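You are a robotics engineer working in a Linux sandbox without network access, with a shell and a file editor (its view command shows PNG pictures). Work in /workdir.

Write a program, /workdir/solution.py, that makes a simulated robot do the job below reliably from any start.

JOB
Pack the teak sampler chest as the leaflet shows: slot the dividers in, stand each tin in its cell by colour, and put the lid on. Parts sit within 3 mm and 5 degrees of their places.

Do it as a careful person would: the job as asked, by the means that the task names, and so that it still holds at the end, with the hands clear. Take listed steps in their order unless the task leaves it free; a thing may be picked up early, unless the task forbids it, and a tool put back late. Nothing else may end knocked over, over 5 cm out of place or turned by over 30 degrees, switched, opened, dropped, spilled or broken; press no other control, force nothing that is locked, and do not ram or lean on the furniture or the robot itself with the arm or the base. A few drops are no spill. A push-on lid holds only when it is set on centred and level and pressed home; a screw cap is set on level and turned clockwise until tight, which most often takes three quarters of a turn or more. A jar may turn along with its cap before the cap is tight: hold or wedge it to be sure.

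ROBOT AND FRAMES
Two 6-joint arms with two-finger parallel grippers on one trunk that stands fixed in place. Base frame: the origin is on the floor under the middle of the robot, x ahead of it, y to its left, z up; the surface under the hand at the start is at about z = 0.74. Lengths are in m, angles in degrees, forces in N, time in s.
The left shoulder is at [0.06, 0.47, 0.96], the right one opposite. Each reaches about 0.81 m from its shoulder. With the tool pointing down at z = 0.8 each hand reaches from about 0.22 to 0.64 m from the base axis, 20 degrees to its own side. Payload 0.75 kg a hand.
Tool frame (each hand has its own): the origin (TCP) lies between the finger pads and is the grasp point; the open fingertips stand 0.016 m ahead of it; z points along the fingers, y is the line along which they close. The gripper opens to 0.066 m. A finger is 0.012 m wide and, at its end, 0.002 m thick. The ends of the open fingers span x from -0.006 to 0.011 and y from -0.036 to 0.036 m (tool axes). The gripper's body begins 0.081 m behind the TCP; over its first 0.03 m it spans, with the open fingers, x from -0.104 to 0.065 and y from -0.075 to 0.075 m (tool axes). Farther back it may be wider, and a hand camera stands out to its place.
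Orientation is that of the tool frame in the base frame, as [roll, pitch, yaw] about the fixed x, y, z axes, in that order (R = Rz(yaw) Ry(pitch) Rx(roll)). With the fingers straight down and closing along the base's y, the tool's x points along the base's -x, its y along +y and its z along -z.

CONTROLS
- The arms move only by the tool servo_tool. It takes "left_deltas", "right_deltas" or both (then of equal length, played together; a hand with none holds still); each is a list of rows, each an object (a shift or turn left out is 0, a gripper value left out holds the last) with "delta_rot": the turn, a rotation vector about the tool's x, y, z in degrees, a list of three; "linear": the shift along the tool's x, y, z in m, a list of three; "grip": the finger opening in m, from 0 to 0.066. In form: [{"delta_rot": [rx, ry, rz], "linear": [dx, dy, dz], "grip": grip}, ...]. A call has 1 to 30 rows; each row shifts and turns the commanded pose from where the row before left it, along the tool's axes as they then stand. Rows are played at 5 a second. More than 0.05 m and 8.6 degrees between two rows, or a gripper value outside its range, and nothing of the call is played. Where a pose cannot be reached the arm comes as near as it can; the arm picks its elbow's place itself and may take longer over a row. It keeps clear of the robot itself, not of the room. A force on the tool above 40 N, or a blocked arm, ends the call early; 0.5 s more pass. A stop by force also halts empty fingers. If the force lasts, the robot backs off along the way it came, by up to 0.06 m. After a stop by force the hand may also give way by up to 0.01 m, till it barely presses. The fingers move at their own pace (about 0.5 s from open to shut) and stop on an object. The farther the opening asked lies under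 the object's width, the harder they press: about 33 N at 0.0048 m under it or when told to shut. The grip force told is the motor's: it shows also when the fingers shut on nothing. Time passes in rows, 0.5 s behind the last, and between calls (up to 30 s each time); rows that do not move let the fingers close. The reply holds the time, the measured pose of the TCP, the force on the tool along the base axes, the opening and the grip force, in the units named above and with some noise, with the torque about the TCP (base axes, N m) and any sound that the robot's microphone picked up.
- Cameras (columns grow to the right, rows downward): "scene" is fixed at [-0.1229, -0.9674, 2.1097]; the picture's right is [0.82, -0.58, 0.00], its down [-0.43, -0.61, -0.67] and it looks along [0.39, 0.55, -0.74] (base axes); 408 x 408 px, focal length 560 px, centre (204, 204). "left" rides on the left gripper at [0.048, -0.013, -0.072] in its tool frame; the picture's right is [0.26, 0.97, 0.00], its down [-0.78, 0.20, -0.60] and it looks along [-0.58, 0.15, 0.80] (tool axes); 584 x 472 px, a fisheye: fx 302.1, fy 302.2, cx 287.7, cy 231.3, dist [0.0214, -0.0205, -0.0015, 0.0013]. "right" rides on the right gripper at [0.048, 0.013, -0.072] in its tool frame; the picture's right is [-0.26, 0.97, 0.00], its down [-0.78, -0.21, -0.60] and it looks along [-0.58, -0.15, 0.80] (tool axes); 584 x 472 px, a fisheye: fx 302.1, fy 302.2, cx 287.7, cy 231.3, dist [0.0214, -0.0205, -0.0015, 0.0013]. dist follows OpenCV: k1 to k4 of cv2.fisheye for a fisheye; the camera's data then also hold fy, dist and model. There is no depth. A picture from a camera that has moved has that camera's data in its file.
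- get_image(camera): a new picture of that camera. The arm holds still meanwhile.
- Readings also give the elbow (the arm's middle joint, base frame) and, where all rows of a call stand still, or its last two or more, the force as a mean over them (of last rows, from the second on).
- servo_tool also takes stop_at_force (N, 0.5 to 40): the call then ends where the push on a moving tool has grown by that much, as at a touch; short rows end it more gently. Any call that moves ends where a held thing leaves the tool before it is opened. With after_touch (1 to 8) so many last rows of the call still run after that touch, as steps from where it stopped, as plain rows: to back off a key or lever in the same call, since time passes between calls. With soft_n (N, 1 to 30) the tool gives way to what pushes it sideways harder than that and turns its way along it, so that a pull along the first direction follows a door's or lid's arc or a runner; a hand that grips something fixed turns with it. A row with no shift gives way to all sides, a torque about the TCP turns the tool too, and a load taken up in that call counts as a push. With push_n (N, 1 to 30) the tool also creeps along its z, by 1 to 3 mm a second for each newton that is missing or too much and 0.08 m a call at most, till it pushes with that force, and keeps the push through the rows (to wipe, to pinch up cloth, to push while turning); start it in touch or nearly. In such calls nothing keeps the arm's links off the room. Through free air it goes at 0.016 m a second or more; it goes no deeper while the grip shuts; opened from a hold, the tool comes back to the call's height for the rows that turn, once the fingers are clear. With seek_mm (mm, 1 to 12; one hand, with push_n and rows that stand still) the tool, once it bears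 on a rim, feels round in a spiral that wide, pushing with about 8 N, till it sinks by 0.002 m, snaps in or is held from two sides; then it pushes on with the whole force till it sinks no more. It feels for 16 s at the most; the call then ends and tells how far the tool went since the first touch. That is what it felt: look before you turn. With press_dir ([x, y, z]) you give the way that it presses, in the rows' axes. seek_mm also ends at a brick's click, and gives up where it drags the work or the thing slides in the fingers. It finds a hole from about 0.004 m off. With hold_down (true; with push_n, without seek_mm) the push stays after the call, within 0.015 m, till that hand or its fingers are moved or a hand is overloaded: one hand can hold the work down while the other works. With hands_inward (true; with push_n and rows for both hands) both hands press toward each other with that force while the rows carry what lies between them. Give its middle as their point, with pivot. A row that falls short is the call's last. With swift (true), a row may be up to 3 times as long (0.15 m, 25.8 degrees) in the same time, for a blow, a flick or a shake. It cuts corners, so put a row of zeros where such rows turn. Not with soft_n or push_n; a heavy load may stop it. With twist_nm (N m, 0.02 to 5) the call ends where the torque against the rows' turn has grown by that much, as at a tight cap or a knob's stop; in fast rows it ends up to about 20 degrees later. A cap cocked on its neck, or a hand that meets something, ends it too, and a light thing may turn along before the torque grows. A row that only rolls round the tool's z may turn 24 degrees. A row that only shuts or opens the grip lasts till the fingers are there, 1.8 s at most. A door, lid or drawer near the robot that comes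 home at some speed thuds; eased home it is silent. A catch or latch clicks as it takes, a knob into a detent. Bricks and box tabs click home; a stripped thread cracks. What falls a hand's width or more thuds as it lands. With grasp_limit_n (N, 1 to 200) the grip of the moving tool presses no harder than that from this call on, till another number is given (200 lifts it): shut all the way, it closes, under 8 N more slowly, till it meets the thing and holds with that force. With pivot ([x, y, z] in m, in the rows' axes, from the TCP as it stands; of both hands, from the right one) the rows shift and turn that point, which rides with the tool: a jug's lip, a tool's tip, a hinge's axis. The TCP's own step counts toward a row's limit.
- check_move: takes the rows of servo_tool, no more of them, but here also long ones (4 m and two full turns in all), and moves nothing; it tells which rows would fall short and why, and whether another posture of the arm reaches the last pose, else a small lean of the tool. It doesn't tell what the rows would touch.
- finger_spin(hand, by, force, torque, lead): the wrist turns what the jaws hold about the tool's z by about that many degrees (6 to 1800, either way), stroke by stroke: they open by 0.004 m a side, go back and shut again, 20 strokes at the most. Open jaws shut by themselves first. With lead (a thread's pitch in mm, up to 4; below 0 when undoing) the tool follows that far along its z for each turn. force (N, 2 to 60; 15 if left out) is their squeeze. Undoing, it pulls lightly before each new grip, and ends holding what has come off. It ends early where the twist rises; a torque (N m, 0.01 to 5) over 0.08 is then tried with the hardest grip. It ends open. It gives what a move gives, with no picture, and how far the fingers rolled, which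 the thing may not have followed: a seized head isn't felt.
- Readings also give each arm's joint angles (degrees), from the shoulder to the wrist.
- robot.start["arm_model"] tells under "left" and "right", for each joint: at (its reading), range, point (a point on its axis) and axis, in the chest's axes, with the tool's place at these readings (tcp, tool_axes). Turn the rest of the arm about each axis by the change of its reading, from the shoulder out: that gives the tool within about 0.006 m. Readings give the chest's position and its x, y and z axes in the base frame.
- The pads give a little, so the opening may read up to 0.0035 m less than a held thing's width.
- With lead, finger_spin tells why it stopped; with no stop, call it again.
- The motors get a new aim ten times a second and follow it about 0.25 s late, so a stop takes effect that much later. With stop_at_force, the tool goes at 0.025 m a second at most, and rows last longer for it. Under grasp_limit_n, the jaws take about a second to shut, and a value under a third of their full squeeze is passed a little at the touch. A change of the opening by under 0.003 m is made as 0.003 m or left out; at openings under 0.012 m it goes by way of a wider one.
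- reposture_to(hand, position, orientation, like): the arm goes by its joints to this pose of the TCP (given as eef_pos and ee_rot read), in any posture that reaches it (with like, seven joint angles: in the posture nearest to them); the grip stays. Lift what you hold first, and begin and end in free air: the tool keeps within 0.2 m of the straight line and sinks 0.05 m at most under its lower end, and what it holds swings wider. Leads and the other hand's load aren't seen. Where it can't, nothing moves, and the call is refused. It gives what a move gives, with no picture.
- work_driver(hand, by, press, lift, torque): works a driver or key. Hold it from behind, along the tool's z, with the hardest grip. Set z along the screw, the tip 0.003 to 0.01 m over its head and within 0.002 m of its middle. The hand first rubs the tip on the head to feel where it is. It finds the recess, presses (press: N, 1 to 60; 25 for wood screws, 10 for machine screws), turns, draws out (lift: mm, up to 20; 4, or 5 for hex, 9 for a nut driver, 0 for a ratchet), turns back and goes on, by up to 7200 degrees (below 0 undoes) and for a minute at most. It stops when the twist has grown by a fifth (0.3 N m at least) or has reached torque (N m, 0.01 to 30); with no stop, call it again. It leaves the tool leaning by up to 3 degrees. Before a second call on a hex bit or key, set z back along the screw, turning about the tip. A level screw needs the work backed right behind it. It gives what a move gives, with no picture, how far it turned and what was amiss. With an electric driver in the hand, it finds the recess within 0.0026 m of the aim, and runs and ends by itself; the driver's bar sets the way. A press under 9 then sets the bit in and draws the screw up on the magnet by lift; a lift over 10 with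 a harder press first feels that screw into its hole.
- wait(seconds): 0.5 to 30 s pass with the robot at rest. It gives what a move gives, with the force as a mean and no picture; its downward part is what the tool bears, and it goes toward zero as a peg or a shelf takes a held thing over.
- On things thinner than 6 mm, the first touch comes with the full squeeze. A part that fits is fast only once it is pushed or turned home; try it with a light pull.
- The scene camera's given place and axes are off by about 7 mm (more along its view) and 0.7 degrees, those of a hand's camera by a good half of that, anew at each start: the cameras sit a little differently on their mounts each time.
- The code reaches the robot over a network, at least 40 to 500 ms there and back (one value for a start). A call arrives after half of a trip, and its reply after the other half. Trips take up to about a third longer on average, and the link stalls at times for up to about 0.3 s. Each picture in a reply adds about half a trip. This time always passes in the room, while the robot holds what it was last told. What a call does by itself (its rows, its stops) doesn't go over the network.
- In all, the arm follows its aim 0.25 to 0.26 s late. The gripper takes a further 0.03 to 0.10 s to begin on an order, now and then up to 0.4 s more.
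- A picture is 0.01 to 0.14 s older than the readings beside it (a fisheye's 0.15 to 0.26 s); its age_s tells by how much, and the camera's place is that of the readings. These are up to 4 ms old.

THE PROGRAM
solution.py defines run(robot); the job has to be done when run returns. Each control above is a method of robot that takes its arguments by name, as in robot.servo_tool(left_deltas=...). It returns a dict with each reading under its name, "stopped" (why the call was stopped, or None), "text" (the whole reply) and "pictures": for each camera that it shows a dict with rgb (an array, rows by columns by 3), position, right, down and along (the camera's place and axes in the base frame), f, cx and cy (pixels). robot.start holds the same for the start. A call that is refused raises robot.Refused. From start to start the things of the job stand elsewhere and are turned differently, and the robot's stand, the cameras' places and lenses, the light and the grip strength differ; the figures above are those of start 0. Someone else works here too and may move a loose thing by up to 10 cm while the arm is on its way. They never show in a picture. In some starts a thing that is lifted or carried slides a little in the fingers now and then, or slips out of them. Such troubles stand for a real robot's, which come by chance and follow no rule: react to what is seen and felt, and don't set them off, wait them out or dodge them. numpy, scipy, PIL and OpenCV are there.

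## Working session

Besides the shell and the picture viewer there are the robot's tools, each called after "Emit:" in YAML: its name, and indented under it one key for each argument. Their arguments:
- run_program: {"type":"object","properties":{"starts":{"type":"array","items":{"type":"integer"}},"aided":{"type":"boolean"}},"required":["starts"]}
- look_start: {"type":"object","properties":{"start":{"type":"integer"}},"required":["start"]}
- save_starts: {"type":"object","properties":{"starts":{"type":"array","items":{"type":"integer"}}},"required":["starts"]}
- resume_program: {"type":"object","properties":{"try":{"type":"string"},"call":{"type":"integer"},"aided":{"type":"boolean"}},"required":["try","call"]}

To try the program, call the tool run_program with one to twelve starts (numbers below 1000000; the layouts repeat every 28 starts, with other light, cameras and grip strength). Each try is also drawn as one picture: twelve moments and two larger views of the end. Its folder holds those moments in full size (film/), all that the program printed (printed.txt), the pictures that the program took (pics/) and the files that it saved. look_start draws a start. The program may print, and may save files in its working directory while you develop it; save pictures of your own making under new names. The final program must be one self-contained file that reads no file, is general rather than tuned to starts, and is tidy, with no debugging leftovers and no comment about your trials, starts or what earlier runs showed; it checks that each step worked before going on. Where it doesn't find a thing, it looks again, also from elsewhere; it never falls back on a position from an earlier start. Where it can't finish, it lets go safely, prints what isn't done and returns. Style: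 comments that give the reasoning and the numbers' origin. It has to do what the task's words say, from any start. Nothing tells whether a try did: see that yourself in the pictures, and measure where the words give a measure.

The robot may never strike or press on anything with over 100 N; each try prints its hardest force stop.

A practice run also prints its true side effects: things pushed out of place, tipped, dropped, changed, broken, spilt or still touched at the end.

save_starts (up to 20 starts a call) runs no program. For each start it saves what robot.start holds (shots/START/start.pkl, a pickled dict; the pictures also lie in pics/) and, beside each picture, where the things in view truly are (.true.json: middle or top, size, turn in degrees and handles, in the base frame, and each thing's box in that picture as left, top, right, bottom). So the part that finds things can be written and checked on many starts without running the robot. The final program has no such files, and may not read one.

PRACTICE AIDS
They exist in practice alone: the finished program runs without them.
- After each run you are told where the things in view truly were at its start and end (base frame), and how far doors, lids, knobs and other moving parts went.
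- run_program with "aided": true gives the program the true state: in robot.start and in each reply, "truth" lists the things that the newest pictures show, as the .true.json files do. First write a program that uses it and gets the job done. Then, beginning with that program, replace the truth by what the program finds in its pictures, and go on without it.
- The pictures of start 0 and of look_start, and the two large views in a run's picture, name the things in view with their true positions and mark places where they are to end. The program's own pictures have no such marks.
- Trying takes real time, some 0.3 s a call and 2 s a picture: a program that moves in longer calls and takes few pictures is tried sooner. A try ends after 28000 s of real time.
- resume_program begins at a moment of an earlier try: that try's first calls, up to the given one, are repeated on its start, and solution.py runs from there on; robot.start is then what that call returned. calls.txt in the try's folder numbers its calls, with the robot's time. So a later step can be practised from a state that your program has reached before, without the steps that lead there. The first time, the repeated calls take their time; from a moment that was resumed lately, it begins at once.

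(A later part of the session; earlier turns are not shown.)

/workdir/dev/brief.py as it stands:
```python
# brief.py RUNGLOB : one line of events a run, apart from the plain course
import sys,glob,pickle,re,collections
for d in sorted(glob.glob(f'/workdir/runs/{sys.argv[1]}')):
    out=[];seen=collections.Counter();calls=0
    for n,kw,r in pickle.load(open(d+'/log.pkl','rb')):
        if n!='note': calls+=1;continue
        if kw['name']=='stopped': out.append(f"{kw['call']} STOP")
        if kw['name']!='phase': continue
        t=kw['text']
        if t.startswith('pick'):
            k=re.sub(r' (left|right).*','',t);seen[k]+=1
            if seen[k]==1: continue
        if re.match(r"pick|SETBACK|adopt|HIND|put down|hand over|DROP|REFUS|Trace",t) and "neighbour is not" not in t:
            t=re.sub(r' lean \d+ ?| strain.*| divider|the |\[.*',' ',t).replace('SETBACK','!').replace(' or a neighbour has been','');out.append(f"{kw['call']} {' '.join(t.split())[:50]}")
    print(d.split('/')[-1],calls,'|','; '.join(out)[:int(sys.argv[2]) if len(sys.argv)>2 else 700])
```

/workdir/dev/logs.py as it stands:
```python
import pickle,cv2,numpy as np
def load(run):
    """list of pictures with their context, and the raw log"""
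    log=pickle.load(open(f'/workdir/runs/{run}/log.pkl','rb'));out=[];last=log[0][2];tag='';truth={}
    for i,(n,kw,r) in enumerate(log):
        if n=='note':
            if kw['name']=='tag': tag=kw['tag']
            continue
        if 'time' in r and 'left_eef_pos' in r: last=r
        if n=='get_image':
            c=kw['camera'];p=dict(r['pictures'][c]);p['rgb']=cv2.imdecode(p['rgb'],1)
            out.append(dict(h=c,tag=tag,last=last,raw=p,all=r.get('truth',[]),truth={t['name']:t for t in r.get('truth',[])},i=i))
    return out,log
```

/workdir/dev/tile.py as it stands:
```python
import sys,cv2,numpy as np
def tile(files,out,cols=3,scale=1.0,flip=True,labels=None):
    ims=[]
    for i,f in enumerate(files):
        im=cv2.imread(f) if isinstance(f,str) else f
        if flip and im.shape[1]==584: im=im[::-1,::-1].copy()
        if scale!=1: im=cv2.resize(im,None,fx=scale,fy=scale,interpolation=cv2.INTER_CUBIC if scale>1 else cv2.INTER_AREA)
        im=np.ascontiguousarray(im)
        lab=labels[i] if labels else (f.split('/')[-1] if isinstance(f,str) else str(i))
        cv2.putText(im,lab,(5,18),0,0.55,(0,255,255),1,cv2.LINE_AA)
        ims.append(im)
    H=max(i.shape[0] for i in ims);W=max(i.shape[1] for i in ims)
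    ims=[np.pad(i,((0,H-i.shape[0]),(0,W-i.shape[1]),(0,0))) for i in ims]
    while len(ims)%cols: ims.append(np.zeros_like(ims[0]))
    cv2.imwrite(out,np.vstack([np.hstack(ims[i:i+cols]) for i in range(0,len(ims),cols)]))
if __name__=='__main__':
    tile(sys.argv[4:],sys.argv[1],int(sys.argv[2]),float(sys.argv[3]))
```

```bash
cd /workdir; cat src/75_hands.py
```

```text
# ---------------------------------------------------------------------------
# Taking things up, passing them on and putting them down
# ---------------------------------------------------------------------------

BENCH = (0.315, -0.005)         # the chest's place, across the table, where both arms reach every cell
MEETING = (0.43, 0, 0.97)       # where the hands meet, high enough to lie level over everything
LEANS = range(0, 41, 4)

# pose is the tool's in the thing's axes. goal is the thing's pose in the chest, the chest's
# own in the base frame, or None for a part that goes to the other hand.
Hold = namedtuple("Hold", "pose lean opening")
Plan = namedtuple("Plan", "name arm hold goal")


def cheapest(options, surcharge):
    """The best of [(cost, option), ...]; the surcharge is slow to reckon, so only likely ones get it."""
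    best, least = None, np.inf
    for cost, option in sorted(options, key=lambda entry: entry[0]):
        if cost < least and (cost := cost + surcharge(option)) < least:
            best, least = option, cost
            NOTE("plan", text=f"{option.arm.side} cost {cost:.0f} surcharge {surcharge(option):.0f} lean {option.hold.lean}")
    return best


class Hands(Eyes):
    def __init__(self, robot):
        super().__init__(robot)
        self.misses = []            # the tool's poses at which a grip came to nothing

    def usual_holds(self, name, roll=0):
        part = PARTS[name]
        return [Hold(rolled(part.shape, roll) @ hold_pose(hold, lean), lean, part.opening * MM)
                for hold, lean in product(part.holds, LEANS)]

    def fallen_holds(self, name):
        """By its foot if a part stands on its head, else across it, 8 mm past its middle or just under it."""
        part, T = PARTS[name], self.world.where(name)
        if not lying(T):
            return self.usual_holds(name, np.pi)
        length, holds = T[:3, 2 if name in TINS else 0], []
        for along, about, lean in product(part.along, (0, np.pi), LEANS[::2]):
            tips = apply(T, part.shape.middle) + along * MM * length
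            tips[2] = max(tips[2] - 8 * MM, lowest(part.shape, T) - 1.5 * MM)
            G = inv(T) @ pose(tips, pointing(np.arctan2(length[1], length[0]) + about, lean * DEG)) @ pose(-FINGERTIPS)
            holds += [Hold(flat(0, 0, 0, spin * DEG) @ G, lean, round(width_between(part.shape, inv(G)), 3) + 0.012)
                      for spin in (range(-24, 25, 8) if name in TINS else [0])]
        return holds

    def goals(self, name, hold):
        if name == "chest":
            return [flat(*BENCH, TABLE, yaw) for yaw in both(np.pi / 2)]
        facing = np.arctan2(-hold.pose[0, 1], hold.pose[1, 1])
        return [flat(*np.array(PARTS[name].seat) * MM, yaw * DEG - facing) for yaw in PARTS[name].facings]

    def aim(self, name, hold, back=0.0):
        """The tool's pose for a hold, or so far short of it.

        On a part that leans the fingers close level, which rights it.
        """
        T = self.world.where(name)
        tool = T @ hold.pose
        if self.world.parent[name] in SIDES:
            return tool @ pose((0, 0, -back))
        roll = 0 if lying(T) else np.arctan(-tool[2, 1] / tool[2, 2])
        return raised(tool @ pose(FINGERTIPS) @ exp6([0, 0, 0, roll, 0, 0]) @ pose(-FINGERTIPS), back)

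    @staticmethod
    def effort(arm, tool, rise, elbow=44):
        """Lean, twist and a stretched elbow cost precision; in degrees of lean, for either end of the way."""
        if not (arm.reaches(tool) and arm.reaches(raised(tool, rise))):
            return np.inf
        q = arm.joints_to(tool) / DEG
        return np.arccos(min(-tool[2, 2], 1)) / DEG / 2 + abs(q[5]) / 15 + max(0, elbow - q[2])

    def plan(self, name):
        """The arm, hold and goal that take the least effort and leave the fingers room."""
        world, giver = self.world, self.arms.get(self.world.parent[name])
        fallen = not giver and world.where(name)[2, 2] < np.cos(50 * DEG)
        base, rise = (np.eye(4), 0.03) if name == "chest" else (world.where("chest"), 0.075)
        things, options = [other for other in world.shape if other != name], []
        for arm, hold in product([self.other(giver)] if giver else self.arms.values(),
                                 self.fallen_holds(name) if fallen else self.usual_holds(name)):
            start = self.aim(name, hold)
            first = hold.lean / 2 if giver else self.effort(arm, start, 0.08)
            if fallen:
                options.append((first, Plan(name, arm, hold, None)))
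            elif first < np.inf:
                for goal in self.goals(name, hold):
                    # The lid goes on tilted away from the shoulder, which takes another 12 degrees of the elbow.
                    cost = first + self.effort(arm, base @ goal @ hold.pose, rise, 56 if name == "lid" else 44)
                    turn = abs(wrap(yaw_of(base @ goal) - yaw_of(world.where(name)))) / DEG
                    if name == "chest":
                        # It is best turned little, and hangs less askew from a long wall.
                        cost += turn / 8 + 6 * (abs(hold.pose[0, 3]) > 0.05)
                    elif world.parent[name] == "chest":
                        # Turning a tin in its cell would sweep the fingers into its neighbours.
                        cost += 2 * turn
                    options.append((cost, Plan(name, arm, hold, goal)))

        def surcharge(plan):
            """For each mm that the gripper lacks of its room at either end, and for repeating a miss."""
            points, start = bulk(plan.hold.opening), self.aim(name, plan.hold)
            gap = world.gap(apply(start, points), [giver.side] if giver else things)
            lack = max(0, (15 if giver else 8) - gap / MM)
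            if not fallen:
                lack += max(0, 3 - world.gap(apply(base @ plan.goal @ plan.hold.pose, points), things) / MM)
            return 8 * lack + 40 * sum(abs(apply(start, points) - apply(miss, points)).max() < 0.02 for miss in self.misses)

        best = cheapest(options, surcharge)
        if best is None:
            if not giver:
                world.lose(name)
            raise Setback(f"the {name} seems to be out of reach")
        return best

    def post(self, arm):
        """Stations the free hand where its camera sees two sides of the chest, clear of the other."""
        chest = self.world.where("chest")[:2, 3]
        for facing in -arm.outward * np.array([130, 115, 100, 85, 70]) * DEG:
            T = pose((*(chest - 0.235 * rot_z(facing)[:2, 0]), 0.85), pointing(facing + arm.outward * 3 * DEG, 12 * DEG))
            if arm.reaches(T):
                if arm.miss(T)[0] > 0.02:
                    self.travel(arm, T)
                    arm.relax()
                return

    def check(self, arm, name, around):
        """Makes sure that a thing, and if asked what lies round it, is where it was."""
        view = self.picture(arm)
        there, news = self.survey(view) if around and name in self.on(None) else (self.see(view, [name]), False)
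        if self.world.parent[name] in SIDES:
            return
        if not there.get(name):
            self.world.lose(name)
        if news or not there.get(name):
            raise Setback(f"the {name} or a neighbour is not where it was thought to be")

    def close_on(self, plan):
        """Goes in on a thing from 80 mm off, looking at it at each stage of the way, and grips it."""
        (name, arm, hold, _), part, world = plan, PARTS[plan.name], self.world
        standing = world.parent[name] not in SIDES
        way = (self.aim(name, hold, 1) - self.aim(name, hold))[:3, 3]
        top = ((apply(world.where(name), part.shape.corners) - apply(self.aim(name, hold), FINGERTIPS)) @ way).max()
        for back, tolerance in ((top + 0.014, 2 * part.leeway * MM), (0, part.leeway * MM)):
            for _ in range(4):
                self.check(arm, name, around=back > 0)
                if not arm.reaches(self.aim(name, hold)):
                    raise Setback(f"the {name} does not lie right for this hold")
                off = log6(inv(arm.tool) @ self.aim(name, hold, back))
                NOTE("phase", text=f"  hover {back / MM:.0f} {(off / np.repeat([MM, DEG], 3)).round(1)}")
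                # Being too far in does less harm; as small steps upward stick, it is mended by a new approach.
                shift, turn = np.linalg.norm([*off[:2], max(off[2], -off[2] / 2)]), np.linalg.norm(off[3:])
                if shift < tolerance and turn < tolerance / MM * DEG:
                    break
                if off[2] < -1.5 * MM:
                    arm.go(self.aim(name, hold, back + 0.008), pace=0.012, free=False)
                arm.go(self.aim(name, hold, back), pace=0.012, grip=hold.opening, free=standing and back > 0)
                world.loosen(name, world.sliding(name, 0.5, 0.3) if standing else spread(0.5, 0.3))
            if back > 0:
                self.misses.append(self.aim(name, hold))
                arm.go(self.aim(name, hold), pace=0.012, free=False)
        if shift > 6 * MM:
            raise Setback(f"the fingers do not get to the {name}")
        width = width_between(part.shape, inv(hold.pose))
        arm.relax()
        arm.grip(0.0, grasp_limit_n=part.squeeze)
        NOTE("phase", text=f"  gripped {arm.opening / MM:.1f} of {width / MM:.1f} miss {shift / MM:.1f} {turn / DEG:.1f}")
        # The pads give by up to 3.5 mm.
        if not max(width - 3.6 * MM, 1 * MM) < arm.opening < width + 2 * MM:
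            arm.grip(hold.opening)
            raise Setback(f"the fingers missed the {name}")
        self.misses.pop()
        arm.held, arm.width, arm.plan = name, arm.opening, plan
        held = inv(arm.tool) @ self.aim(name, hold) @ inv(hold.pose)
        held[1, 3] -= apply(held @ hold.pose, FINGERTIPS)[1]
        world.put(name, held, 4 * spread(*part.play), arm.side)

    def hindrance(self, plan):
        """An upright part that stands where the gripper has to go, if there is one."""
        points = apply(self.aim(plan.name, plan.hold), bulk(plan.hold.opening))
        for name in self.on(None):
            if name not in (plan.name, "chest") and self.world.where(name)[2, 2] > 0.95 and self.world.gap(points, [name]) < 0:
                return name
        return None

    def pick(self, name):
        """Takes up a thing, or first what is in the way of that."""
        plan = self.plan(name)
        if hindrance := self.hindrance(plan):
            NOTE("phase", text=f"HINDRANCE {hindrance}")
            name, plan = hindrance, self.plan(hindrance)
        arm, other = plan.arm, self.other(plan.arm)
        NOTE("phase", text=f"pick {name} {arm.side} lean {plan.hold.lean} {'' if plan.goal is not None else 'fallen'}")
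        if PARTS[name].watched and np.linalg.norm(self.world.where(name)[:2, 3] - other.tool[:2, 3]) > 0.3:
            self.post(other)
        else:
            self.park(other)
        self.travel(arm, self.aim(name, plan.hold, 0.08))
        self.world.nudge(name, 3, 2)
        self.close_on(plan)

    def hand_over(self, giver):
        """Turns a fallen part in mid-air so that the other hand gets the usual hold on it."""
        name, world, taker = giver.held, self.world, self.other(giver)
        self.rise(giver)
        self.park(taker)
        plan, given = self.plan(name), inv(world.value[name])

        def strain(T):
            """A hand that points upward hangs down among the things."""
            return max(max(arm.strain(T @ G), 1.1 + 4 * ((T @ G)[2, 2] - 0.15)) for arm, G in
                       ((giver, given), (taker, plan.hold.pose)))

        T = min((pose(MEETING, axes) @ pose(-PARTS[name].shape.middle)
                 for axes in Rotation.random(6000, random_state=0).as_matrix()), key=strain)
        NOTE("phase", text=f"hand over {name} strain {strain(T):.2f} {(giver.joints_to(T @ given) / DEG).round()} {(taker.joints_to(T @ plan.hold.pose) / DEG).round()}")
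        giver.go(T @ given, pace=0.025, free=False)
        giver.relax()
        taker.go(self.aim(name, plan.hold, 0.08), grip=plan.hold.opening, free=False)
        world.loosen(name, spread(4, (8, 3, 3)))
        try:
            self.close_on(plan)
        except Setback:
            taker.back_off()
            raise
        giver.held = None
        giver.grip(giver.plan.hold.opening)
        giver.back_off()
        self.park(giver)
        world.loosen(name, spread(1, 1.5))

    def let_go(self, arm, opening):
        """An arm that still presses would drag the thing along as the fingers open."""
        arm.held = None
        arm.relax()
        arm.grip(opening)
        arm.go(raised(arm.tool, 0.055), pace=0.012, free=False)

    def put_down(self, arm):
        """Sets what a hand holds on the freest spot beside the bench, to be taken afresh."""
        name, shape = arm.held, PARTS[arm.held].shape
        others = [self.world.where(other)[:2, 3] for other in PARTS if other != name and other in self.world.value]
        spots = [np.array([x, y * arm.outward]) for x, y in ((0.315, 0.23), (0.35, 0.23), (0.335, 0.36))]
        spot = max(spots, key=lambda spot: min([0.13, *(np.linalg.norm(spot - other) for other in others)]))
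        T = pose(axes=pointing(-arm.outward * np.pi / 2, arm.plan.hold.lean * DEG))
        held = T @ self.world.value[name]
        T[:3, 3] = (*spot, TABLE) - np.r_[apply(held, shape.middle)[:2], lowest(shape, held)]
        NOTE("phase", text=f"put down {name}")
        self.travel(arm, raised(T, 0.015))
        with suppress(Setback):
            arm.go(T, pace=0.005, free=False)
        self.world.lose(name)
        self.let_go(arm, arm.plan.hold.opening)
```

```bash
cd /workdir; cat src/80_job.py; cat dev/rec.py; cat dev/x_way.py
```

```text
# ---------------------------------------------------------------------------
# The job
# ---------------------------------------------------------------------------

DOWN = 2.5 * MM     # a held part that seems less high over its seat than this stands on it


class Job(Hands):
    def __init__(self, robot):
        super().__init__(robot)
        self.unchecked = None       # the plan of what was last let go, until it has been looked at
        self.lid_tried = False      # whether the lid has been low over the tins since they were last looked at
        self.placings = Counter()

    def chest_on_bench(self):
        chest = self.world.where("chest")
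        return np.linalg.norm(chest[:2, 3] - BENCH) < 0.03 and abs(wrap(yaw_of(chest) - np.pi / 2, np.pi)) < 8 * DEG

    def fetch_chest(self, plan):
        """Moves the chest, held by a wall and just clear of the table, to the bench."""
        world, (_, arm, _, goal) = self.world, plan
        G = inv(world.value["chest"])
        start = raised(arm.tool, TABLE + 0.025 - world.where("chest")[2, 3])
        arm.go(start, pace=0.01, free=False)
        # Its corners would sweep the trays if it were turned before it is out from between them.
        arm.go(pose((min(0, 0.37 - world.where("chest")[0, 3]), 0, 0)) @ start, pace=0.02, free=False)
        arm.go(raised(goal @ G, 0.025), pace=0.02, free=False)
        arm.go(raised(goal @ G, 0.002), pace=0.008, free=False)
        T = world.where("chest")
        world.put("chest", flat(*T[:2, 3], TABLE, yaw_of(T)), spread((8, 8, 0.2), (0.1, 0.1, 5)))
        self.unchecked = plan
        self.let_go(arm, 0.04)

    def read_plate(self):
        """The leaflet's rows are told from the brass plate at the front; either hand may see that side."""
        for arm in self.arms["right"], self.arms["left"]:
            if "chest" in self.unsure:
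                self.park(self.other(arm))
                self.post(arm)
                self.see(self.picture(arm), ["chest"])
        if "chest" in self.unsure:
            self.world.lose("chest")
            raise Setback("the chest's front does not show")

    def watch(self, arm, name, both_eyes):
        """Measures the held part and the chest anew; after a slide, one camera leaves its depth in doubt."""
        there = self.see(self.picture(arm), [name] if name == "lid" else ["chest", name])
        if both_eyes or PARTS[name].watched and self.world.doubt(arm.side, name)[:3, :3].trace() > (1.5 * MM) ** 2:
            second = self.see(self.picture(self.other(arm)), ["chest", name])
            there = {thing: there.get(thing) or second.get(thing) for thing in ("chest", name)}
        if not there.get("chest"):
            self.world.lose("chest")
            raise Setback("the chest has been moved")
        if not there.get(name):
            raise Setback(f"the {name} does not show in the hand")

    def off_seat(self, name):
        return self.world.between("chest", name)[0][:3, 3] - np.array(PARTS[name].seat) * MM

    def height_of(self, name):
        """How high the highest corner of a part's foot stands over its seat."""
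        slope = self.world.between("chest", name)[0][2, :2]
        return self.off_seat(name)[2] + PARTS[name].shape.corners.max(0)[:2] @ abs(slope)

    def seated(self, name):
        """Grooves keep a divider in its place; a lid that is not down over the lip stands 8 mm high.

        A tin's place is measured to 0.6 mm, so the 3 mm allowed are granted only bit by bit, with each go.
        """
        if name not in self.on("chest"):
            return False
        if name in TINS:
            return np.linalg.norm(self.off_seat(name)[:2]) < min(1.5 + self.placings[name] / 4, 3) * MM
        return name != "lid" or self.height_of(name) < 4 * MM

    def tool_for(self, name, goal, above):
        return self.world.where("chest") @ raised(goal, above) @ inv(self.world.value[name])

    def check_hold(self, plan):
        """A part that has slid between the pads may put its seat beyond the arm, or the fingers on the chest."""
        (name, arm, _, goal), world = plan, self.world
        tool = self.tool_for(name, goal, 0)
        if not arm.reaches(tool) or world.gap(apply(tool, bulk(round(arm.width, 3))), ["chest", *self.on("chest")]) < -MM:
            raise Setback(f"the {name} cannot be put in as it is held")

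    def dip(self, plan, level, tight, beyond):
        """Lines a part up just over a level and takes it down through that by the shoulder alone.

        The other joints stick and slip by some 0.7 mm at each move; left
        alone they hold, and the shoulder's arc is known beforehand.
        """
        (name, arm, _, goal), part, world = plan, PARTS[plan.name], self.world
        reach = part.shape.corners.max(0)[1::-1] * part.watched
        for step in range(10):
            q = arm.joints_to(self.tool_for(name, goal, level))
            q[1] -= 0.55 * DEG
            if abs(q[1] - arm.joints[1]) < 0.15 * DEG:
                q[1] = arm.joints[1]
            arm.follow([q])
            self.watch(arm, name, part.watched and step == 0)
            target, true = world.where("chest") @ raised(goal, level), arm.joints + world.joint_error(arm.side)
            now, then = [log6(inv(target) @ tool_pose(arm.side, true + [0, d, 0, 0, 0, 0]) @ world.value[name])
                         for d in (0, DEG)]
            degrees = now[2] / (now[2] - then[2])
            entry = now + degrees * (then - now)
            miss = abs(entry[:2]) + reach * abs(entry[5])
            NOTE("phase", text=f"  hover {now[2] / MM:.1f} entry {(entry[:2] / MM).round(2)} {(entry[3:] / DEG).round(2)} miss {(miss / MM).round(2)}")
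            if (miss < np.array(tight) * MM * (1 + 0.1 * step)).all():
                break
        arm.follow([arm.joints + [0, (degrees + beyond) * DEG * t, 0, 0, 0, 0] for t in (0.33, 0.67, 1)], free=False)
        self.feel(arm, name)
        NOTE("phase", text=f"  dipped to {level / MM:.1f}: {self.height_of(name) / MM:.1f} {(self.off_seat(name) / MM).round(1)}")

    def feel(self, arm, name):
        """Looks again after a move in which the part or the chest may have given way."""
        self.world.loosen(name, spread(*PARTS[name].play))
        self.world.nudge("chest", 0.7, 0.4)
        self.watch(arm, name, PARTS[name].watched)
        if self.height_of(name) > DOWN:
            self.check_hold(arm.plan)

    def bring(self, plan):
        """Carries a held part over its seat."""
        (name, arm, _, goal), part, world = plan, PARTS[plan.name], self.world
        self.rise(arm)
        (self.post if part.watched else self.park)(self.other(arm))
        world.loosen(name, 4 * spread(*part.play))
        self.see(self.picture(arm), [name])
        NOTE("phase", text=f"carry {name}")
        self.check_hold(plan)
        self.travel(arm, self.tool_for(name, goal, OVER_ALL - TABLE - part.seat[2] * MM))
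        world.loosen(name, 2 * spread(*part.play))
        world.nudge("chest", 2, 1)
        self.watch(arm, name, part.watched)

    def watch_lid(self, arm):
        """Once the lid hides the rim, the chest's outline tells no more than that it is still there."""
        self.world.loosen("lid", spread(0.3, 0.5))
        self.see(self.picture(arm), ["lid"])
        view = self.picture(self.other(arm))
        chest = self.world.sight(view, "chest", spread(1, 0.5))
        if not (self.see(view, ["lid"]).get("lid") and chest and chest.share > FOUND - 0.1):
            raise Setback("the lid or the chest is not where it should be")

    def set_on(self, plan):
        """Hooks one corner of the lid over the lip and draws it against that, which squares it up.

        There is 0.7 mm of play round the lip. Tilted by 3 and 2 degrees, the corner hangs
        6 mm lower than its neighbours; shifted by up to 9 mm, the lid clears the tins.
        """
        name, arm, _, goal = plan
        x, y = -np.sign(apply(inv(self.world.where("chest") @ goal), SHOULDER[arm.side])[:2])

        def askew(outward, above, tilt):
            change = np.r_[np.array([x * outward, y * outward, above]) * MM, np.array([-3 * y, 2 * x, 0]) * tilt * DEG]
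            return self.tool_for(name, goal @ exp6(change), 0)

        for above, tolerance in ((48, 4 * MM), (18, 1.5 * MM)):
            self.lid_tried = above == 18
            for _ in range(4):
                off = log6(inv(arm.tool) @ askew(3, above, 1))
                NOTE("phase", text=f"  hover {above} {(off / np.repeat([MM, DEG], 3)).round(1)}")
                if max(*abs(off[:2]), abs(off[2]) / 3, 0.1 * abs(off[5])) < tolerance:
                    break
                arm.go(askew(3, above, 1), pace=0.008)
                if above == 48:
                    self.watch(arm, name, True)
                else:
                    self.watch_lid(arm)
        for stage in ((3, 8.5, 1), (-5, 8, 1), (-4, 0, 0), (0, -3, 0)):
            arm.go(askew(*stage), pace=0.003, free=False)
        self.watch_lid(arm)
        NOTE("phase", text=f"  down {self.height_of(name) / MM:.1f} {(self.off_seat(name) / MM).round(1)}")
        if self.height_of(name) > 5 * MM:
            raise Setback("the lid has caught on the lip")
        arm.press(10)
        self.watch_lid(arm)
        NOTE("phase", text=f"  pressed {self.height_of(name) / MM:.1f} {(self.off_seat(name) / MM).round(1)}")

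    def push_home(self, plan):
        """Takes a part that has entered down to the floor; tells whether it got there."""
        name, arm, _, goal = plan
        if name in TINS:
            # A tin has 3.5 mm of play each way, so its cell does not centre it.
            for _ in range(3):
                arm.go(self.tool_for(name, goal, 0.006), pace=0.006, free=False)
                self.dip(plan, 0, (0.8, 0.8), 0.25)
                if np.linalg.norm(self.off_seat(name)[:2]) < 1.3 * MM:
                    break
        else:
            # In two goes, as one that has caught would swing round in the fingers.
            for above in (0.021, -0.003):
                if self.height_of(name) > above:
                    arm.go(self.tool_for(name, goal, above), pace=0.005, free=False)
                    self.feel(arm, name)
                    NOTE("phase", text=f"  {'pushed' if above < 0 else 'half'} {self.height_of(name) / MM:.1f} {(self.off_seat(name) / MM).round(1)}")
                if self.height_of(name) > 0.03:
                    break
            if 1.7 * MM < self.height_of(name) < 6.5 * MM:
                arm.press(8)
                self.feel(arm, name)
                NOTE("phase", text=f"  pressed {self.height_of(name) / MM:.1f} {(self.off_seat(name) / MM).round(1)}")
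        return self.height_of(name) < DOWN

    def slot_in(self, plan):
        """Lowers a divider or a tin, and lines it up anew just over any level at which it catches."""
        (name, arm, _, goal), part = plan, PARTS[plan.name]
        level = RIM - part.seat[2] * MM
        arm.go(self.tool_for(name, goal, level + 0.012), pace=0.008)
        for _ in range(6):
            self.dip(plan, level, part.tight, 0.6)
            if self.height_of(name) < level - 1.5 * MM:
                if self.push_home(plan):
                    return
                level = self.height_of(name) if self.height_of(name) < level - 6 * MM else level
            arm.go(raised(arm.tool, 0.005), free=False)
        raise Setback(f"the {name} does not go in")

    def place(self, plan):
        (name, arm, hold, goal), world = plan, self.world
        entered = (name != "lid" and np.linalg.norm(self.off_seat(name)) < 6 * MM
                   and arm.miss(self.tool_for(name, goal, 0))[1] < 12 * DEG)
        if not (entered and self.push_home(plan)):
            self.bring(plan)
            (self.set_on if name == "lid" else self.slot_in)(plan)
        if name in TINS:
            world.put(name, pose(self.off_seat(name) * (1, 1, 0)) @ goal, spread((1.5, 1.5, 0.4), 0.2), "chest")
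        else:
            # The grooves, or the lip, leave less play than the look at a held part is good to.
            world.put(name, goal, spread(1.5, 1) if name == "lid" else spread(0.4, 0.3), "chest")
        self.unchecked = plan
        self.placings[name] += 1
        self.let_go(arm, min(hold.opening, round(arm.width, 3) + 0.017))

    def look_inside(self, arm):
        """The fingers, or a go at the lid, may have shifted any tin, so all of them are measured anew."""
        world, spot = self.world, self.world.where("chest")[:2, 3]
        view = self.look_at(spot, 0.22, arm) or self.look_at(spot, 0.22)
        world.nudge("chest", 3, 2)
        for name in self.tins_in():
            world.nudge(name, 1.5 if self.lid_tried else 0.5, 0)
        there = self.see(view, ["chest", *self.on("chest")]) if view else {}
        if not there.get("chest"):
            world.lose("chest")
            raise Setback("the chest has been moved")
        self.lid_tried = False
        return there

    def inspect(self):
        """Looks at what was last let go: at the lid from the side, else down into the chest."""
        (name, arm, *_), world = self.unchecked, self.world
        if name == "lid" and name in world.shape:
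            there = self.see(self.picture(self.other(arm)), [name])
        else:
            there = self.look_inside(arm)
        NOTE("phase", text=f"  final {[n for n in there if not there[n]]} " + " ".join(f"{n[:3]}{(self.off_seat(n) / MM).round(1)}" for n in self.on("chest") if n == name or np.linalg.norm(self.off_seat(n)) > 1.6 * MM))
        self.unchecked = None
        if not there.get(name):
            world.lose(name)

    def adopt(self, name):
        """A divider or a tin that turns up in its seat belongs to the chest from now on."""
        T = self.world.between("chest", name)[0]
        if name != "lid" and abs(self.off_seat(name)).max() < 4.5 * MM and T[2, 2] > np.cos(4 * DEG):
            NOTE("phase", text=f"adopt {name} {(self.off_seat(name) / MM).round(1)}")
            self.world.put(name, T, self.world.doubt("chest", name), "chest")

    def left_to_do(self):
        return [name for name in PARTS if name != "chest" and not self.seated(name)]

    def step(self, setbacks):
        """Does the next thing that the state of the work calls for."""
        arm = next((arm for arm in self.arms.values() if arm.held), None)
        if arm and (setbacks[arm.held] >= 3 or arm.held not in ("chest", self.left_to_do()[0])):
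            setbacks[arm.held] = 0
            self.unchecked = arm.plan
            self.put_down(arm)
        elif arm and arm.plan.goal is None:
            self.hand_over(arm)
        elif arm and arm.held == "chest":
            self.fetch_chest(arm.plan)
        elif "chest" not in self.world.shape:
            if arm:
                self.park(arm)
            self.search("chest")
        elif arm and self.lid_tried:
            self.park(arm)
            self.look_inside(self.other(arm))
        elif arm:
            self.place(arm.plan)
        elif self.unchecked:
            self.inspect()
        elif not self.tins_in() and not self.chest_on_bench():
            self.pick("chest")
        elif "chest" in self.unsure:
            self.read_plate()
        elif (name := self.left_to_do()[0]) in self.world.shape:
            self.pick(name)
        else:
            self.search(name)
            self.adopt(name)

    def pack(self):
        """A part takes three steps if all goes well; a hold that fails three times is given up for a new one."""
        steps, setbacks = Counter(), Counter()
        while self.left_to_do() or self.unchecked:
            name = (self.left_to_do() or ["lid"])[0]
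            steps[name] += 1
            if steps[name] > 36:
                raise Defeat(f"the {name} could not be put in")
            try:
                self.step(setbacks)
            except Setback as setback:
                NOTE("phase", text=f"SETBACK {setback}")
                setbacks.update(arm.held for arm in self.arms.values() if arm.held)

    def withdraw(self):
        """Leaves both hands empty and clear of the work."""
        for arm in sorted(self.arms.values(), key=lambda arm: bool(arm.held)):
            with suppress(Setback, Defeat, self.robot.Refused):
                if arm.held:
                    self.put_down(arm)
                self.park(arm)


def run(robot):
    job = Job(robot)
    try:
        job.begin()
        job.pack()
        print("The chest is packed and closed.")
    except (Setback, Defeat, robot.Refused) as trouble:
        print(f"Stopped, as {trouble}. Not in place: {', '.join(job.left_to_do())}.")
    job.withdraw()


# ---- development recorder (not part of the final program) ----
import pickle as _pk, traceback as _tb, copy as _cp
LIMIT=1400
class _Rec:
    def __init__(s,robot):
        s._r=robot; s.start=robot.start; s.Refused=robot.Refused; s.log=[('start',{},s._strip(robot.start))]; s.calls=0
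    def _strip(s,r):
        r=dict(r)
        if 'pictures' in r: r['pictures']={c:{k:(v if k!='rgb' else cv2.imencode('.png',v)[1]) for k,v in p.items()} for c,p in r['pictures'].items()}
        return r
    def note(s,name,**kw):
        if name=='state':
            e=kw.pop('eyes');w=e.world;v=kw.pop('view')
            kw=dict(camera=v.camera,balance=e.balance[v.camera[0]],value=dict(w.value),parent=dict(w.parent),joints=dict(w.joints),opening=dict(w.opening),known=list(w.shape),
                    slot=dict(w.slot),covariance=w.covariance.astype('f4'),where={n:w.where(n) for n in [*w.shape,*SIDES]})
        if kw.get('sighting') is not None: kw['sighting']=kw['sighting']._asdict()
        s.log.append(('note',dict(kw,name=name,call=s.calls),None))
    def __getattr__(s,n):
        f=getattr(s._r,n)
        def g(**kw):
            if s.calls>LIMIT: raise RuntimeError('call limit')
            r=f(**kw); s.calls+=1; s.log.append((n,kw,s._strip(r))); return r
        return g
_run=run
def run(robot):
    global NOTE
    rec=_Rec(robot); NOTE=rec.note
    try: _run(rec)
    except Exception: NOTE('phase',text=_tb.format_exc()); print(_tb.format_exc()[-400:])
    finally: _pk.dump(rec.log,open('log.pkl','wb'))


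# ---- harness: let some parts fall somewhere on their way to the chest ----
_place = Job.place
_todo = None
def place(job, plan):
    global _todo, _rng
    name, arm = plan.name, plan.arm
    if _todo is None:
        _rng = np.random.default_rng(int(abs(job.robot.start["left_eef_pos"][0] + job.robot.start["right_eef_pos"][1]) * 1e4) + SEED)
        _todo = [_rng.choice([n for n in PARTS if "divider" in n]), *_rng.choice(TINS, 2, replace=False), "lid"]
    if name not in _todo or job.world.where(name)[2, 3] > TABLE + 0.03 or np.linalg.norm(job.off_seat(name)) < 0.02:
        return _place(job, plan)
    _todo.remove(name)
    job.rise(arm)
    job.park(job.other(arm))
    a, b = arm.tool, job.tool_for(name, plan.goal, OVER_ALL - TABLE - PARTS[name].seat[2] * MM)
    t = _rng.uniform(0.15, 1.0)
    T = a @ exp6(np.r_[0, 0, 0, log6(inv(a) @ b)[3:] * t + _rng.normal(0, 4, 3) * DEG])
    T[:3, 3] = a[:3, 3] + t * (b[:3, 3] - a[:3, 3])
    arm.go(T if arm.reaches(T) else a, pace=0.025, free=False)
    arm.held = None
    arm.grip(round(arm.width, 3) + 0.012)
    job.world.lose(name)
    NOTE("phase", text=f"DROPPED {name} {t:.2f}")
Job.place = place
SEED = 0
```

```bash
cd /workdir; ls runs | tail -30; ls runs/024_start69* | head -30; ls dev; python3 dev/brief.py 'runs/024*69*' 3000
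```

```text
020_start47
020_start48
020_start51
020_start52
020_start53
020_start54
021_start41
021_start47
021_start51
021_start53
021_start54
021_start55
022_start56
022_start57
022_start58
022_start59
022_start60
022_start61
022_start62
022_start63
023_start58
023_start60
023_start61
023_start64
023_start65
023_start66
024_start67
024_start68
024_start69
024_start70
calls.txt
film
film.png
log.pkl
pics
printed.txt
solution.py
brief.py
build.sh
cal1.py
cal2.py
chest1.py
chest2.py
chest3.py
col.py
col2.py
col3.py
col4.py
collect.py
crop.py
dips.py
drift.py
drops.py
err1.py
errs.py
fallen.py
fing0.py
fing1.py
fing2.py
fric1.py
fric2.py
fric3.py
fric4.py
gaps.py
geo.py
held.py
judge.py
kin.py
lagdata.py
leaf.py
lib.py
lib0.py
lidchest.py
lidfit.py
lidmove.py
lidtrace.py
logs.py
ortho.py
param_shapes.py
parts1.py
rec.py
seats.py
sheet.py
shots.py
slips.py
spot_all.py
spot_hover.py
spots.py
spots_l.py
spotshow.py
story.py
sub.py
tile.py
tinerr.py
tinerr2.py
tinerr3.py
tineval.py
tinfit.py
tinfit2.py
tins_true.py
tinset.py
tinsheet.py
trace.py
v1.py
wide.py
x_creep.py
x_drop.py
x_fall.py
x_fric.py
x_fric2.py
x_lid.py
x_reopen.py
x_way.py
z.py
z10.py
z2.py
z3.py
z4.py
z5.py
z6.py
z7.py
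z8.py
z9.py
zoom.py
```

View /workdir/start0/pics/000_scene.png

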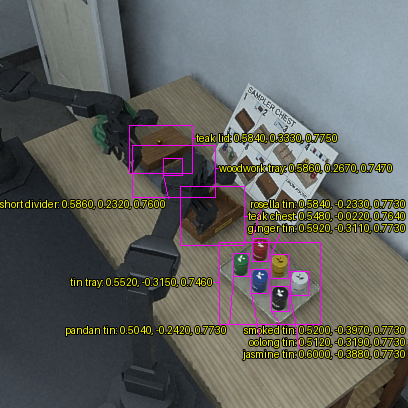

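View /workdir/runs/024_start69/film.png

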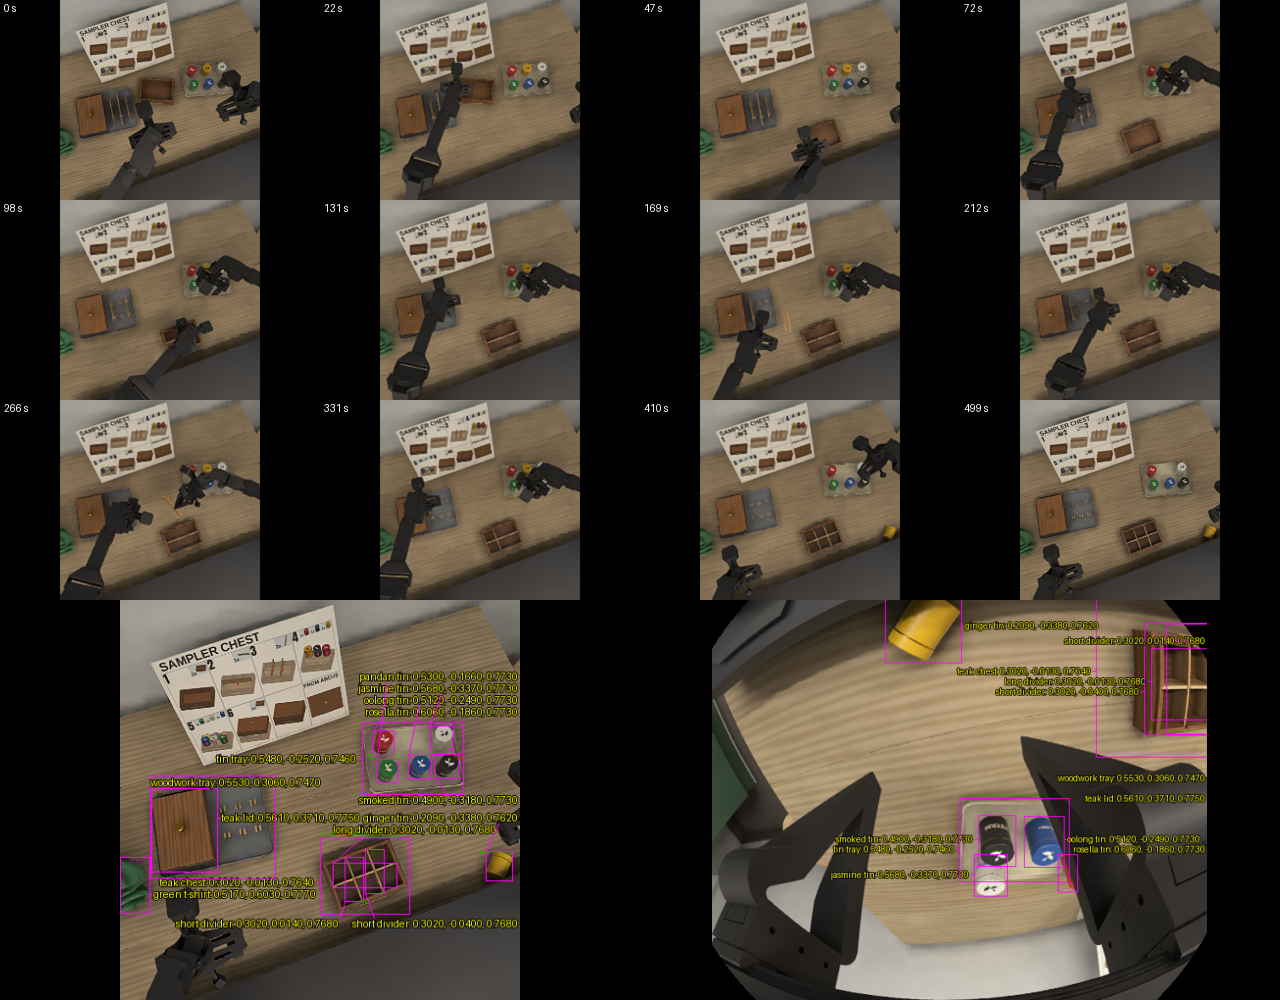

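```bash
cd /workdir; cat dev/brief.py dev/story.py dev/shots.py dev/drops.py; python3 dev/story.py 'runs/024*69*' | tail -40
```

```text
# brief.py RUNGLOB : one line of events a run, apart from the plain course
import sys,glob,pickle,re,collections
for d in sorted(glob.glob(f'/workdir/runs/{sys.argv[1]}')):
    out=[];seen=collections.Counter();calls=0
    for n,kw,r in pickle.load(open(d+'/log.pkl','rb')):
        if n!='note': calls+=1;continue
        if kw['name']=='stopped': out.append(f"{kw['call']} STOP")
        if kw['name']!='phase': continue
        t=kw['text']
        if t.startswith('pick'):
            k=re.sub(r' (left|right).*','',t);seen[k]+=1
            if seen[k]==1: continue
        if re.match(r"pick|SETBACK|adopt|HIND|put down|hand over|DROP|REFUS|Trace",t) and "neighbour is not" not in t:
            t=re.sub(r' lean \d+ ?| strain.*| divider|the |\[.*',' ',t).replace('SETBACK','!').replace(' or a neighbour has been','');out.append(f"{kw['call']} {' '.join(t.split())[:50]}")
    print(d.split('/')[-1],calls,'|','; '.join(out)[:int(sys.argv[2]) if len(sys.argv)>2 else 700])
import sys,pickle,glob,re,numpy as np
np.set_printoptions(suppress=True,linewidth=200,precision=2)
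# story.py RUNGLOB [flags: s=see, p=spot, m=move, h=hover lines] [from call] [to call]
flags=sys.argv[2] if len(sys.argv)>2 else '';lo=int(sys.argv[3]) if len(sys.argv)>3 else 0;hi=int(sys.argv[4]) if len(sys.argv)>4 else 1e9
for d in sorted(glob.glob(f'/workdir/runs/{sys.argv[1]}')):
    print('==',d.split('/')[-1]);t=0
    for n,kw,r in pickle.load(open(d+'/log.pkl','rb')):
        if r and 'time' in r: t=r['time']
        if r and lo<=0:
            for k in r:
                if 'sound' in k or 'microphone' in k or 'heard' in k: print('   SOUND',t,k,r[k])
        if n!='note' or not lo<=kw['call']<=hi: continue
        c=kw['call'];k=kw['name'];s=kw.get('sighting')
        if k=='phase' and ('h' in flags or not kw['text'].startswith('  hover')): print(c,kw['text'])
        if k=='stopped': print(c,'STOPPED',[l for l in kw['text'].split('\n') if not re.match(r'(left|right)_|chest |time',l)])
        if k=='plan' and 'l' in flags: print(c,'    plan',kw['text'])
        if k=='front': print(c,'front',round(kw['red'],2),round(kw['b'],2),kw['side'])
        if k=='see' and ('s' in flags or s and s['share']<.4 and 'w' in flags): print(c,'    see',kw['thing'],s and (round(float(s['share']),2),int(s['points'])))
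        if k=='spot' and 'p' in flags: print(c,'    spot',kw['thing'],np.array(kw['at']),s and (round(float(s['share']),2),int(s['points'])))
        if k=='move' and 'm' in flags: print(c,'    move',kw['side'][0],kw['rows'],'way',np.degrees(kw['way']),'miss',np.degrees(kw['miss']))
# shots.py RUN "[calls]" cols scale : the pictures of these calls with the world's outlines drawn in
import sys;sys.path.insert(0,'/workdir/dev')
from lib import *
def world_of(s):
    w=World();w.value,w.parent,w.joints,w.opening,w.slot=dict(s['value']),dict(s['parent']),dict(s['joints']),dict(s['opening']),dict(s['slot'])
    c=s['covariance'].astype(float);c=(c+c.T)/2;e,U=np.linalg.eigh(c);w.covariance=(U*e.clip(0))@U.T;w.shape={n:PARTS[n].shape for n in s['known']};return w
def frames(run):
    log=pickle.load(open(f'/workdir/runs/{run}/log.pkl','rb'));out={};c=0;prev=None
    for n,kw,r in log[1:]:
        if n!='note':
            c+=1
            if n=='get_image':
                p=dict(r['pictures'][kw['camera']]);p['rgb']=cv2.imdecode(p['rgb'],1);cur=out[c]=dict(raw=p,h=kw['camera'],truth={t['name']:t for t in r.get('truth',[])},see=[],prev=prev,call=c)
        elif kw['name']=='state': cur['state']=prev=kw
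        elif kw['name']=='see': cur['see'].append(kw)
    return out
def view_of(f):
    s=f['state'];w=world_of(s);v=View(s['camera'],f['raw'],s['balance']);v.clear=~v.mask(w.scene(v.camera,without=PARTS));return v,w
if __name__=='__main__':
    F=frames(sys.argv[1]);calls=[c for c in eval(sys.argv[2]) if c in F];ims=[];labs=[]
    sc=int(sys.argv[5]) if len(sys.argv)>5 else 1
    for c in calls:
        f=F[c]
        if 'state' not in f: ims.append(f['raw']['rgb'][::-1,::-1,::-1].copy());labs.append(f'{c}');continue
        v,w=view_of(f);items=[]
        for n in w.shape:
            o=Outline(v,w.shape[n],w.between(v.camera,n)[0],w.scene(v.camera,[n]),5)
            if len(o.points)>3:
                off,mer=o.candidates(2,3);sup=(mer*np.exp(-.5*(off/.8)**2)).max(1);items.append((o.pixels,np.where(sup[:,None]>.2,[[0,255,0]],[[0,0,255]])))
        crop=None
        if len(sys.argv)>6: crop=eval(sys.argv[6])
        ims.append(draw(v,items,sc,crop));labs.append(f"{c} {f['h']} "+' '.join(f"{s['thing'][:5]}:{s['sighting']['share']:.2f}" if s['sighting'] else s['thing'][:5]+':-' for s in f['see']))
    tile(ims,'/workdir/out/t.png',int(sys.argv[3]),float(sys.argv[4]),flip=False,labels=labs)
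# drops.py GLOB : where things truly came to lie after a drop
import sys,glob,pickle,numpy as np
TR={'lid':'teak lid','long divider':'long divider','yellow tin':'ginger tin','black tin':'smoked tin','red tin':'rosella tin','blue tin':'oolong tin','white tin':'jasmine tin','green tin':'pandan tin'}
for d in sorted(glob.glob(f'/workdir/runs/{sys.argv[1]}')):
    want=None
    for n,kw,r in pickle.load(open(d+'/log.pkl','rb')):
        if n=='note':
            t=kw.get('text','')
            if t.startswith('DROPPED'): want=(kw['call'],t[8:].rsplit(' ',1)[0],t)
            if 'slipped out' in t: want=(kw['call'],t[12:].split(' slipped')[0],t)
        elif want and n=='get_image':
            T=[t for t in r.get('truth',[]) if t['name']==TR.get(want[1],'short divider')]
            if T: print(d[-7:],want[0],want[2],[(t['centre'],t['tilt']) for t in T]);want=None
```

```bash
cd /workdir/dev; cat lib.py | head -60; cat slips.py; python3 slips.py 2>&1 | tail -40
```

```text
import sys,os,glob,time,pickle
os.environ.setdefault('OPENBLAS_NUM_THREADS','1')
sys.path.insert(0,'/workdir/dev')
for _f in sorted(glob.glob('/workdir/src/*.py')): exec(compile(open(_f).read(),_f,'exec'))
from logs import load
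from tile import tile
from scipy.optimize import least_squares
np.set_printoptions(suppress=True,linewidth=200,precision=2)
def show(v):
    if np.ndim(v)==2: v=log6(v)
    return f"{(v[:3]*1000).round(1)} {np.degrees(v[3:]).round(2)}"
def read_tool(r,h): return pose(r[h+'_eef_pos'],Rotation.from_euler('xyz',r[h+'_ee_rot'],degrees=True).as_matrix())
def NOTE(*a,**k): pass
def table_mode(rgbs):
    H=0
    for rgb in rgbs:
        a,b,l=colour_of(cv2.GaussianBlur(rgb.astype('f4'),(0,0),1.0));m=(l>80)&(a+b>.15)
        H=H+np.histogram2d(a[m],b[m],bins=40,range=[[-.1,.3],[.05,.45]])[0]
    i,j=np.unravel_index(cv2.GaussianBlur(H,(0,0),1.5).argmax(),H.shape);return -.095+i*.01,.055+j*.01
def views(run):
    P,log=load(run);W={h:table_mode([p['raw']['rgb'] for p in P if p['h']==h][:3]) for h in {p['h'] for p in P}}
    for p in P: p['W']=W[p['h']]
    return P
def V(p): return View(p['h'],p['raw'],p['W'])
def true_pose(t): return flat(t['centre'][0],t['centre'][1],t['centre'][2]-t['size'][2]/2,t['yaw']*DEG)
def draw(view,items,sc=2,crop=None):
    """items: (pixels, colours)"""
    im=cv2.resize((255*(view.rgb[...,::-1].clip(0,255)*np.array([.85,1,1.1])/255.).clip(0,1)**.75).astype('u1'),None,fx=sc,fy=sc,interpolation=cv2.INTER_CUBIC)
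    for px,cols in items:
        for u,c in zip(px,np.broadcast_to(cols,(len(px),3))):
            x,y=np.round((u+.5)*sc-.5).astype(int);cv2.rectangle(im,(x,y),(x+(sc>1),y+(sc>1)),tuple(int(k) for k in c),-1)
    if crop is not None:
        (cx,cy),w,h=crop;im=np.pad(im,((h,h),(w,w),(0,0)));x=int(np.clip(cx,0,583)*sc)+w//2;y=int(np.clip(cy,0,471)*sc)+h//2;im=im[y:y+h,x:x+w]
    return np.ascontiguousarray(im[::-1,::-1] if view.camera!='scene' else im)
def last_item():
    o,miss,merit,sup=fit.last;return o.pixels,np.where(sup[:,None]>.2,[[0,255,0]],[[0,0,255]])
import inspect
from scipy.spatial import cKDTree
def defaults(f): return {k:v.default for k,v in inspect.signature(f).parameters.items() if v.default is not inspect._empty}
def point_shift(a,b):
    """how each edge point of shape a moves (across its edge) in shape b"""
    ua=a.along/np.linalg.norm(a.along,axis=1,keepdims=True);ub=b.along/np.linalg.norm(b.along,axis=1,keepdims=True)
    key=lambda s,u:np.c_[s.points,(u[:,:,None]*u[:,None]).reshape(-1,9)*.02,s.owner*1.,s.faces.sum(1)*.005]
    j=cKDTree(key(b,ub)).query(key(a,ua))[1];d=b.points[j]-a.points
    return d-ub[j]*(d*ub[j]).sum(1,keepdims=True)
def dim_rows(view,T,o,shifts,reach,scale):
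    off,mer=o.candidates(reach,3);k=(mer*np.exp(-.5*(off/reach*1.5)**2)).argmax(1);r=np.arange(len(k));off,mer=off[r,k],mer[r,k]
    w=np.sqrt(ramp(mer,.05,.4)/(1+(off/scale)**2))
    J=np.stack([((view.project(apply(T,o.points+s[o.index]))-o.pixels)*o.normals).sum(1) for s in shifts],1) if len(shifts) else np.zeros((len(w),0))
    return off,w,J
def joint_jac(h,q):
    T=tool_pose(h,q);return np.stack([log6(inv(T)@tool_pose(h,q+1e-5*e))/1e-5 for e in np.eye(6)],1)
def mounts(P):
    """tool in camera, per hand"""
    M={}
    for h in ('left','right'):
        p=next(p for p in P if p['h']==h and p['tag']=='fingers');v=V(p);M0=inv(v.told)@read_tool(p['last'],h)
        S=np.diag([2.5*MM,2.5*MM,6*MM]+[.25*DEG]*3)**2;C=carry(M0)
        r=fit(v,gripper_shape(round(p['last'][h+'_grip_width'],4)),M0,C@S@C.T,[]);M[h]=M0@exp6(r[0]);M[h+'0']=M0
    return M
import sys,glob,pickle,numpy as np
for d in sorted(glob.glob('/workdir/runs/*')):
    try: L=pickle.load(open(d+'/log.pkl','rb'))
    except Exception: continue
    grip={};prev=None;name=''
    for n,kw,r in L:
        if n=='note':
            if kw['name']=='phase' and kw['text'].startswith('pick'): name=kw['text']
            continue
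        if n=='servo_tool':
            h='left' if 'left_deltas' in kw else 'right'
            if 'grasp_limit_n' in kw: grip[h]=(np.array(r[h+'_eef_pos']),r['time'])
            if 'left the tool' in r['text'] and h in grip:
                print(d[-11:],name[5:30].ljust(26),'since grip',((np.array(r[h+'_eef_pos'])-grip[h][0])*1000).round(),round(r['time']-grip[h][1],1),'s')
015_start10 lid left                   since grip [ 3. -1. 88.] 2.6 s
/015_start4 white tin right            since grip [ 0.  0. 85.] 3.2 s
/015_start8 yellow tin right           since grip [-1. -0. 81.] 2.7 s
017_start22 black tin right            since grip [ 1.  2. 91.] 3.6 s
017_start22 lid left                   since grip [ 2.  1. 67.] 2.3 s
021_start51 yellow tin right lean 0    since grip [-1. -0. 68.] 2.8 s
022_start58 second short divider left  since grip [ 4. -4. 31.] 1.6 s
022_start58 blue tin right lean 0      since grip [-110.  103.   83.] 5.5 s
022_start58 green tin right lean 0     since grip [-0. -1. 77.] 2.4 s
022_start58 lid left lean 12           since grip [ -24. -223.   53.] 34.8 s
024_start68 second short divider left  since grip [-1.  0. 37.] 2.4 s
024_start70 red tin right lean 16      since grip [ 1.  1. 85.] 2.9 s
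```

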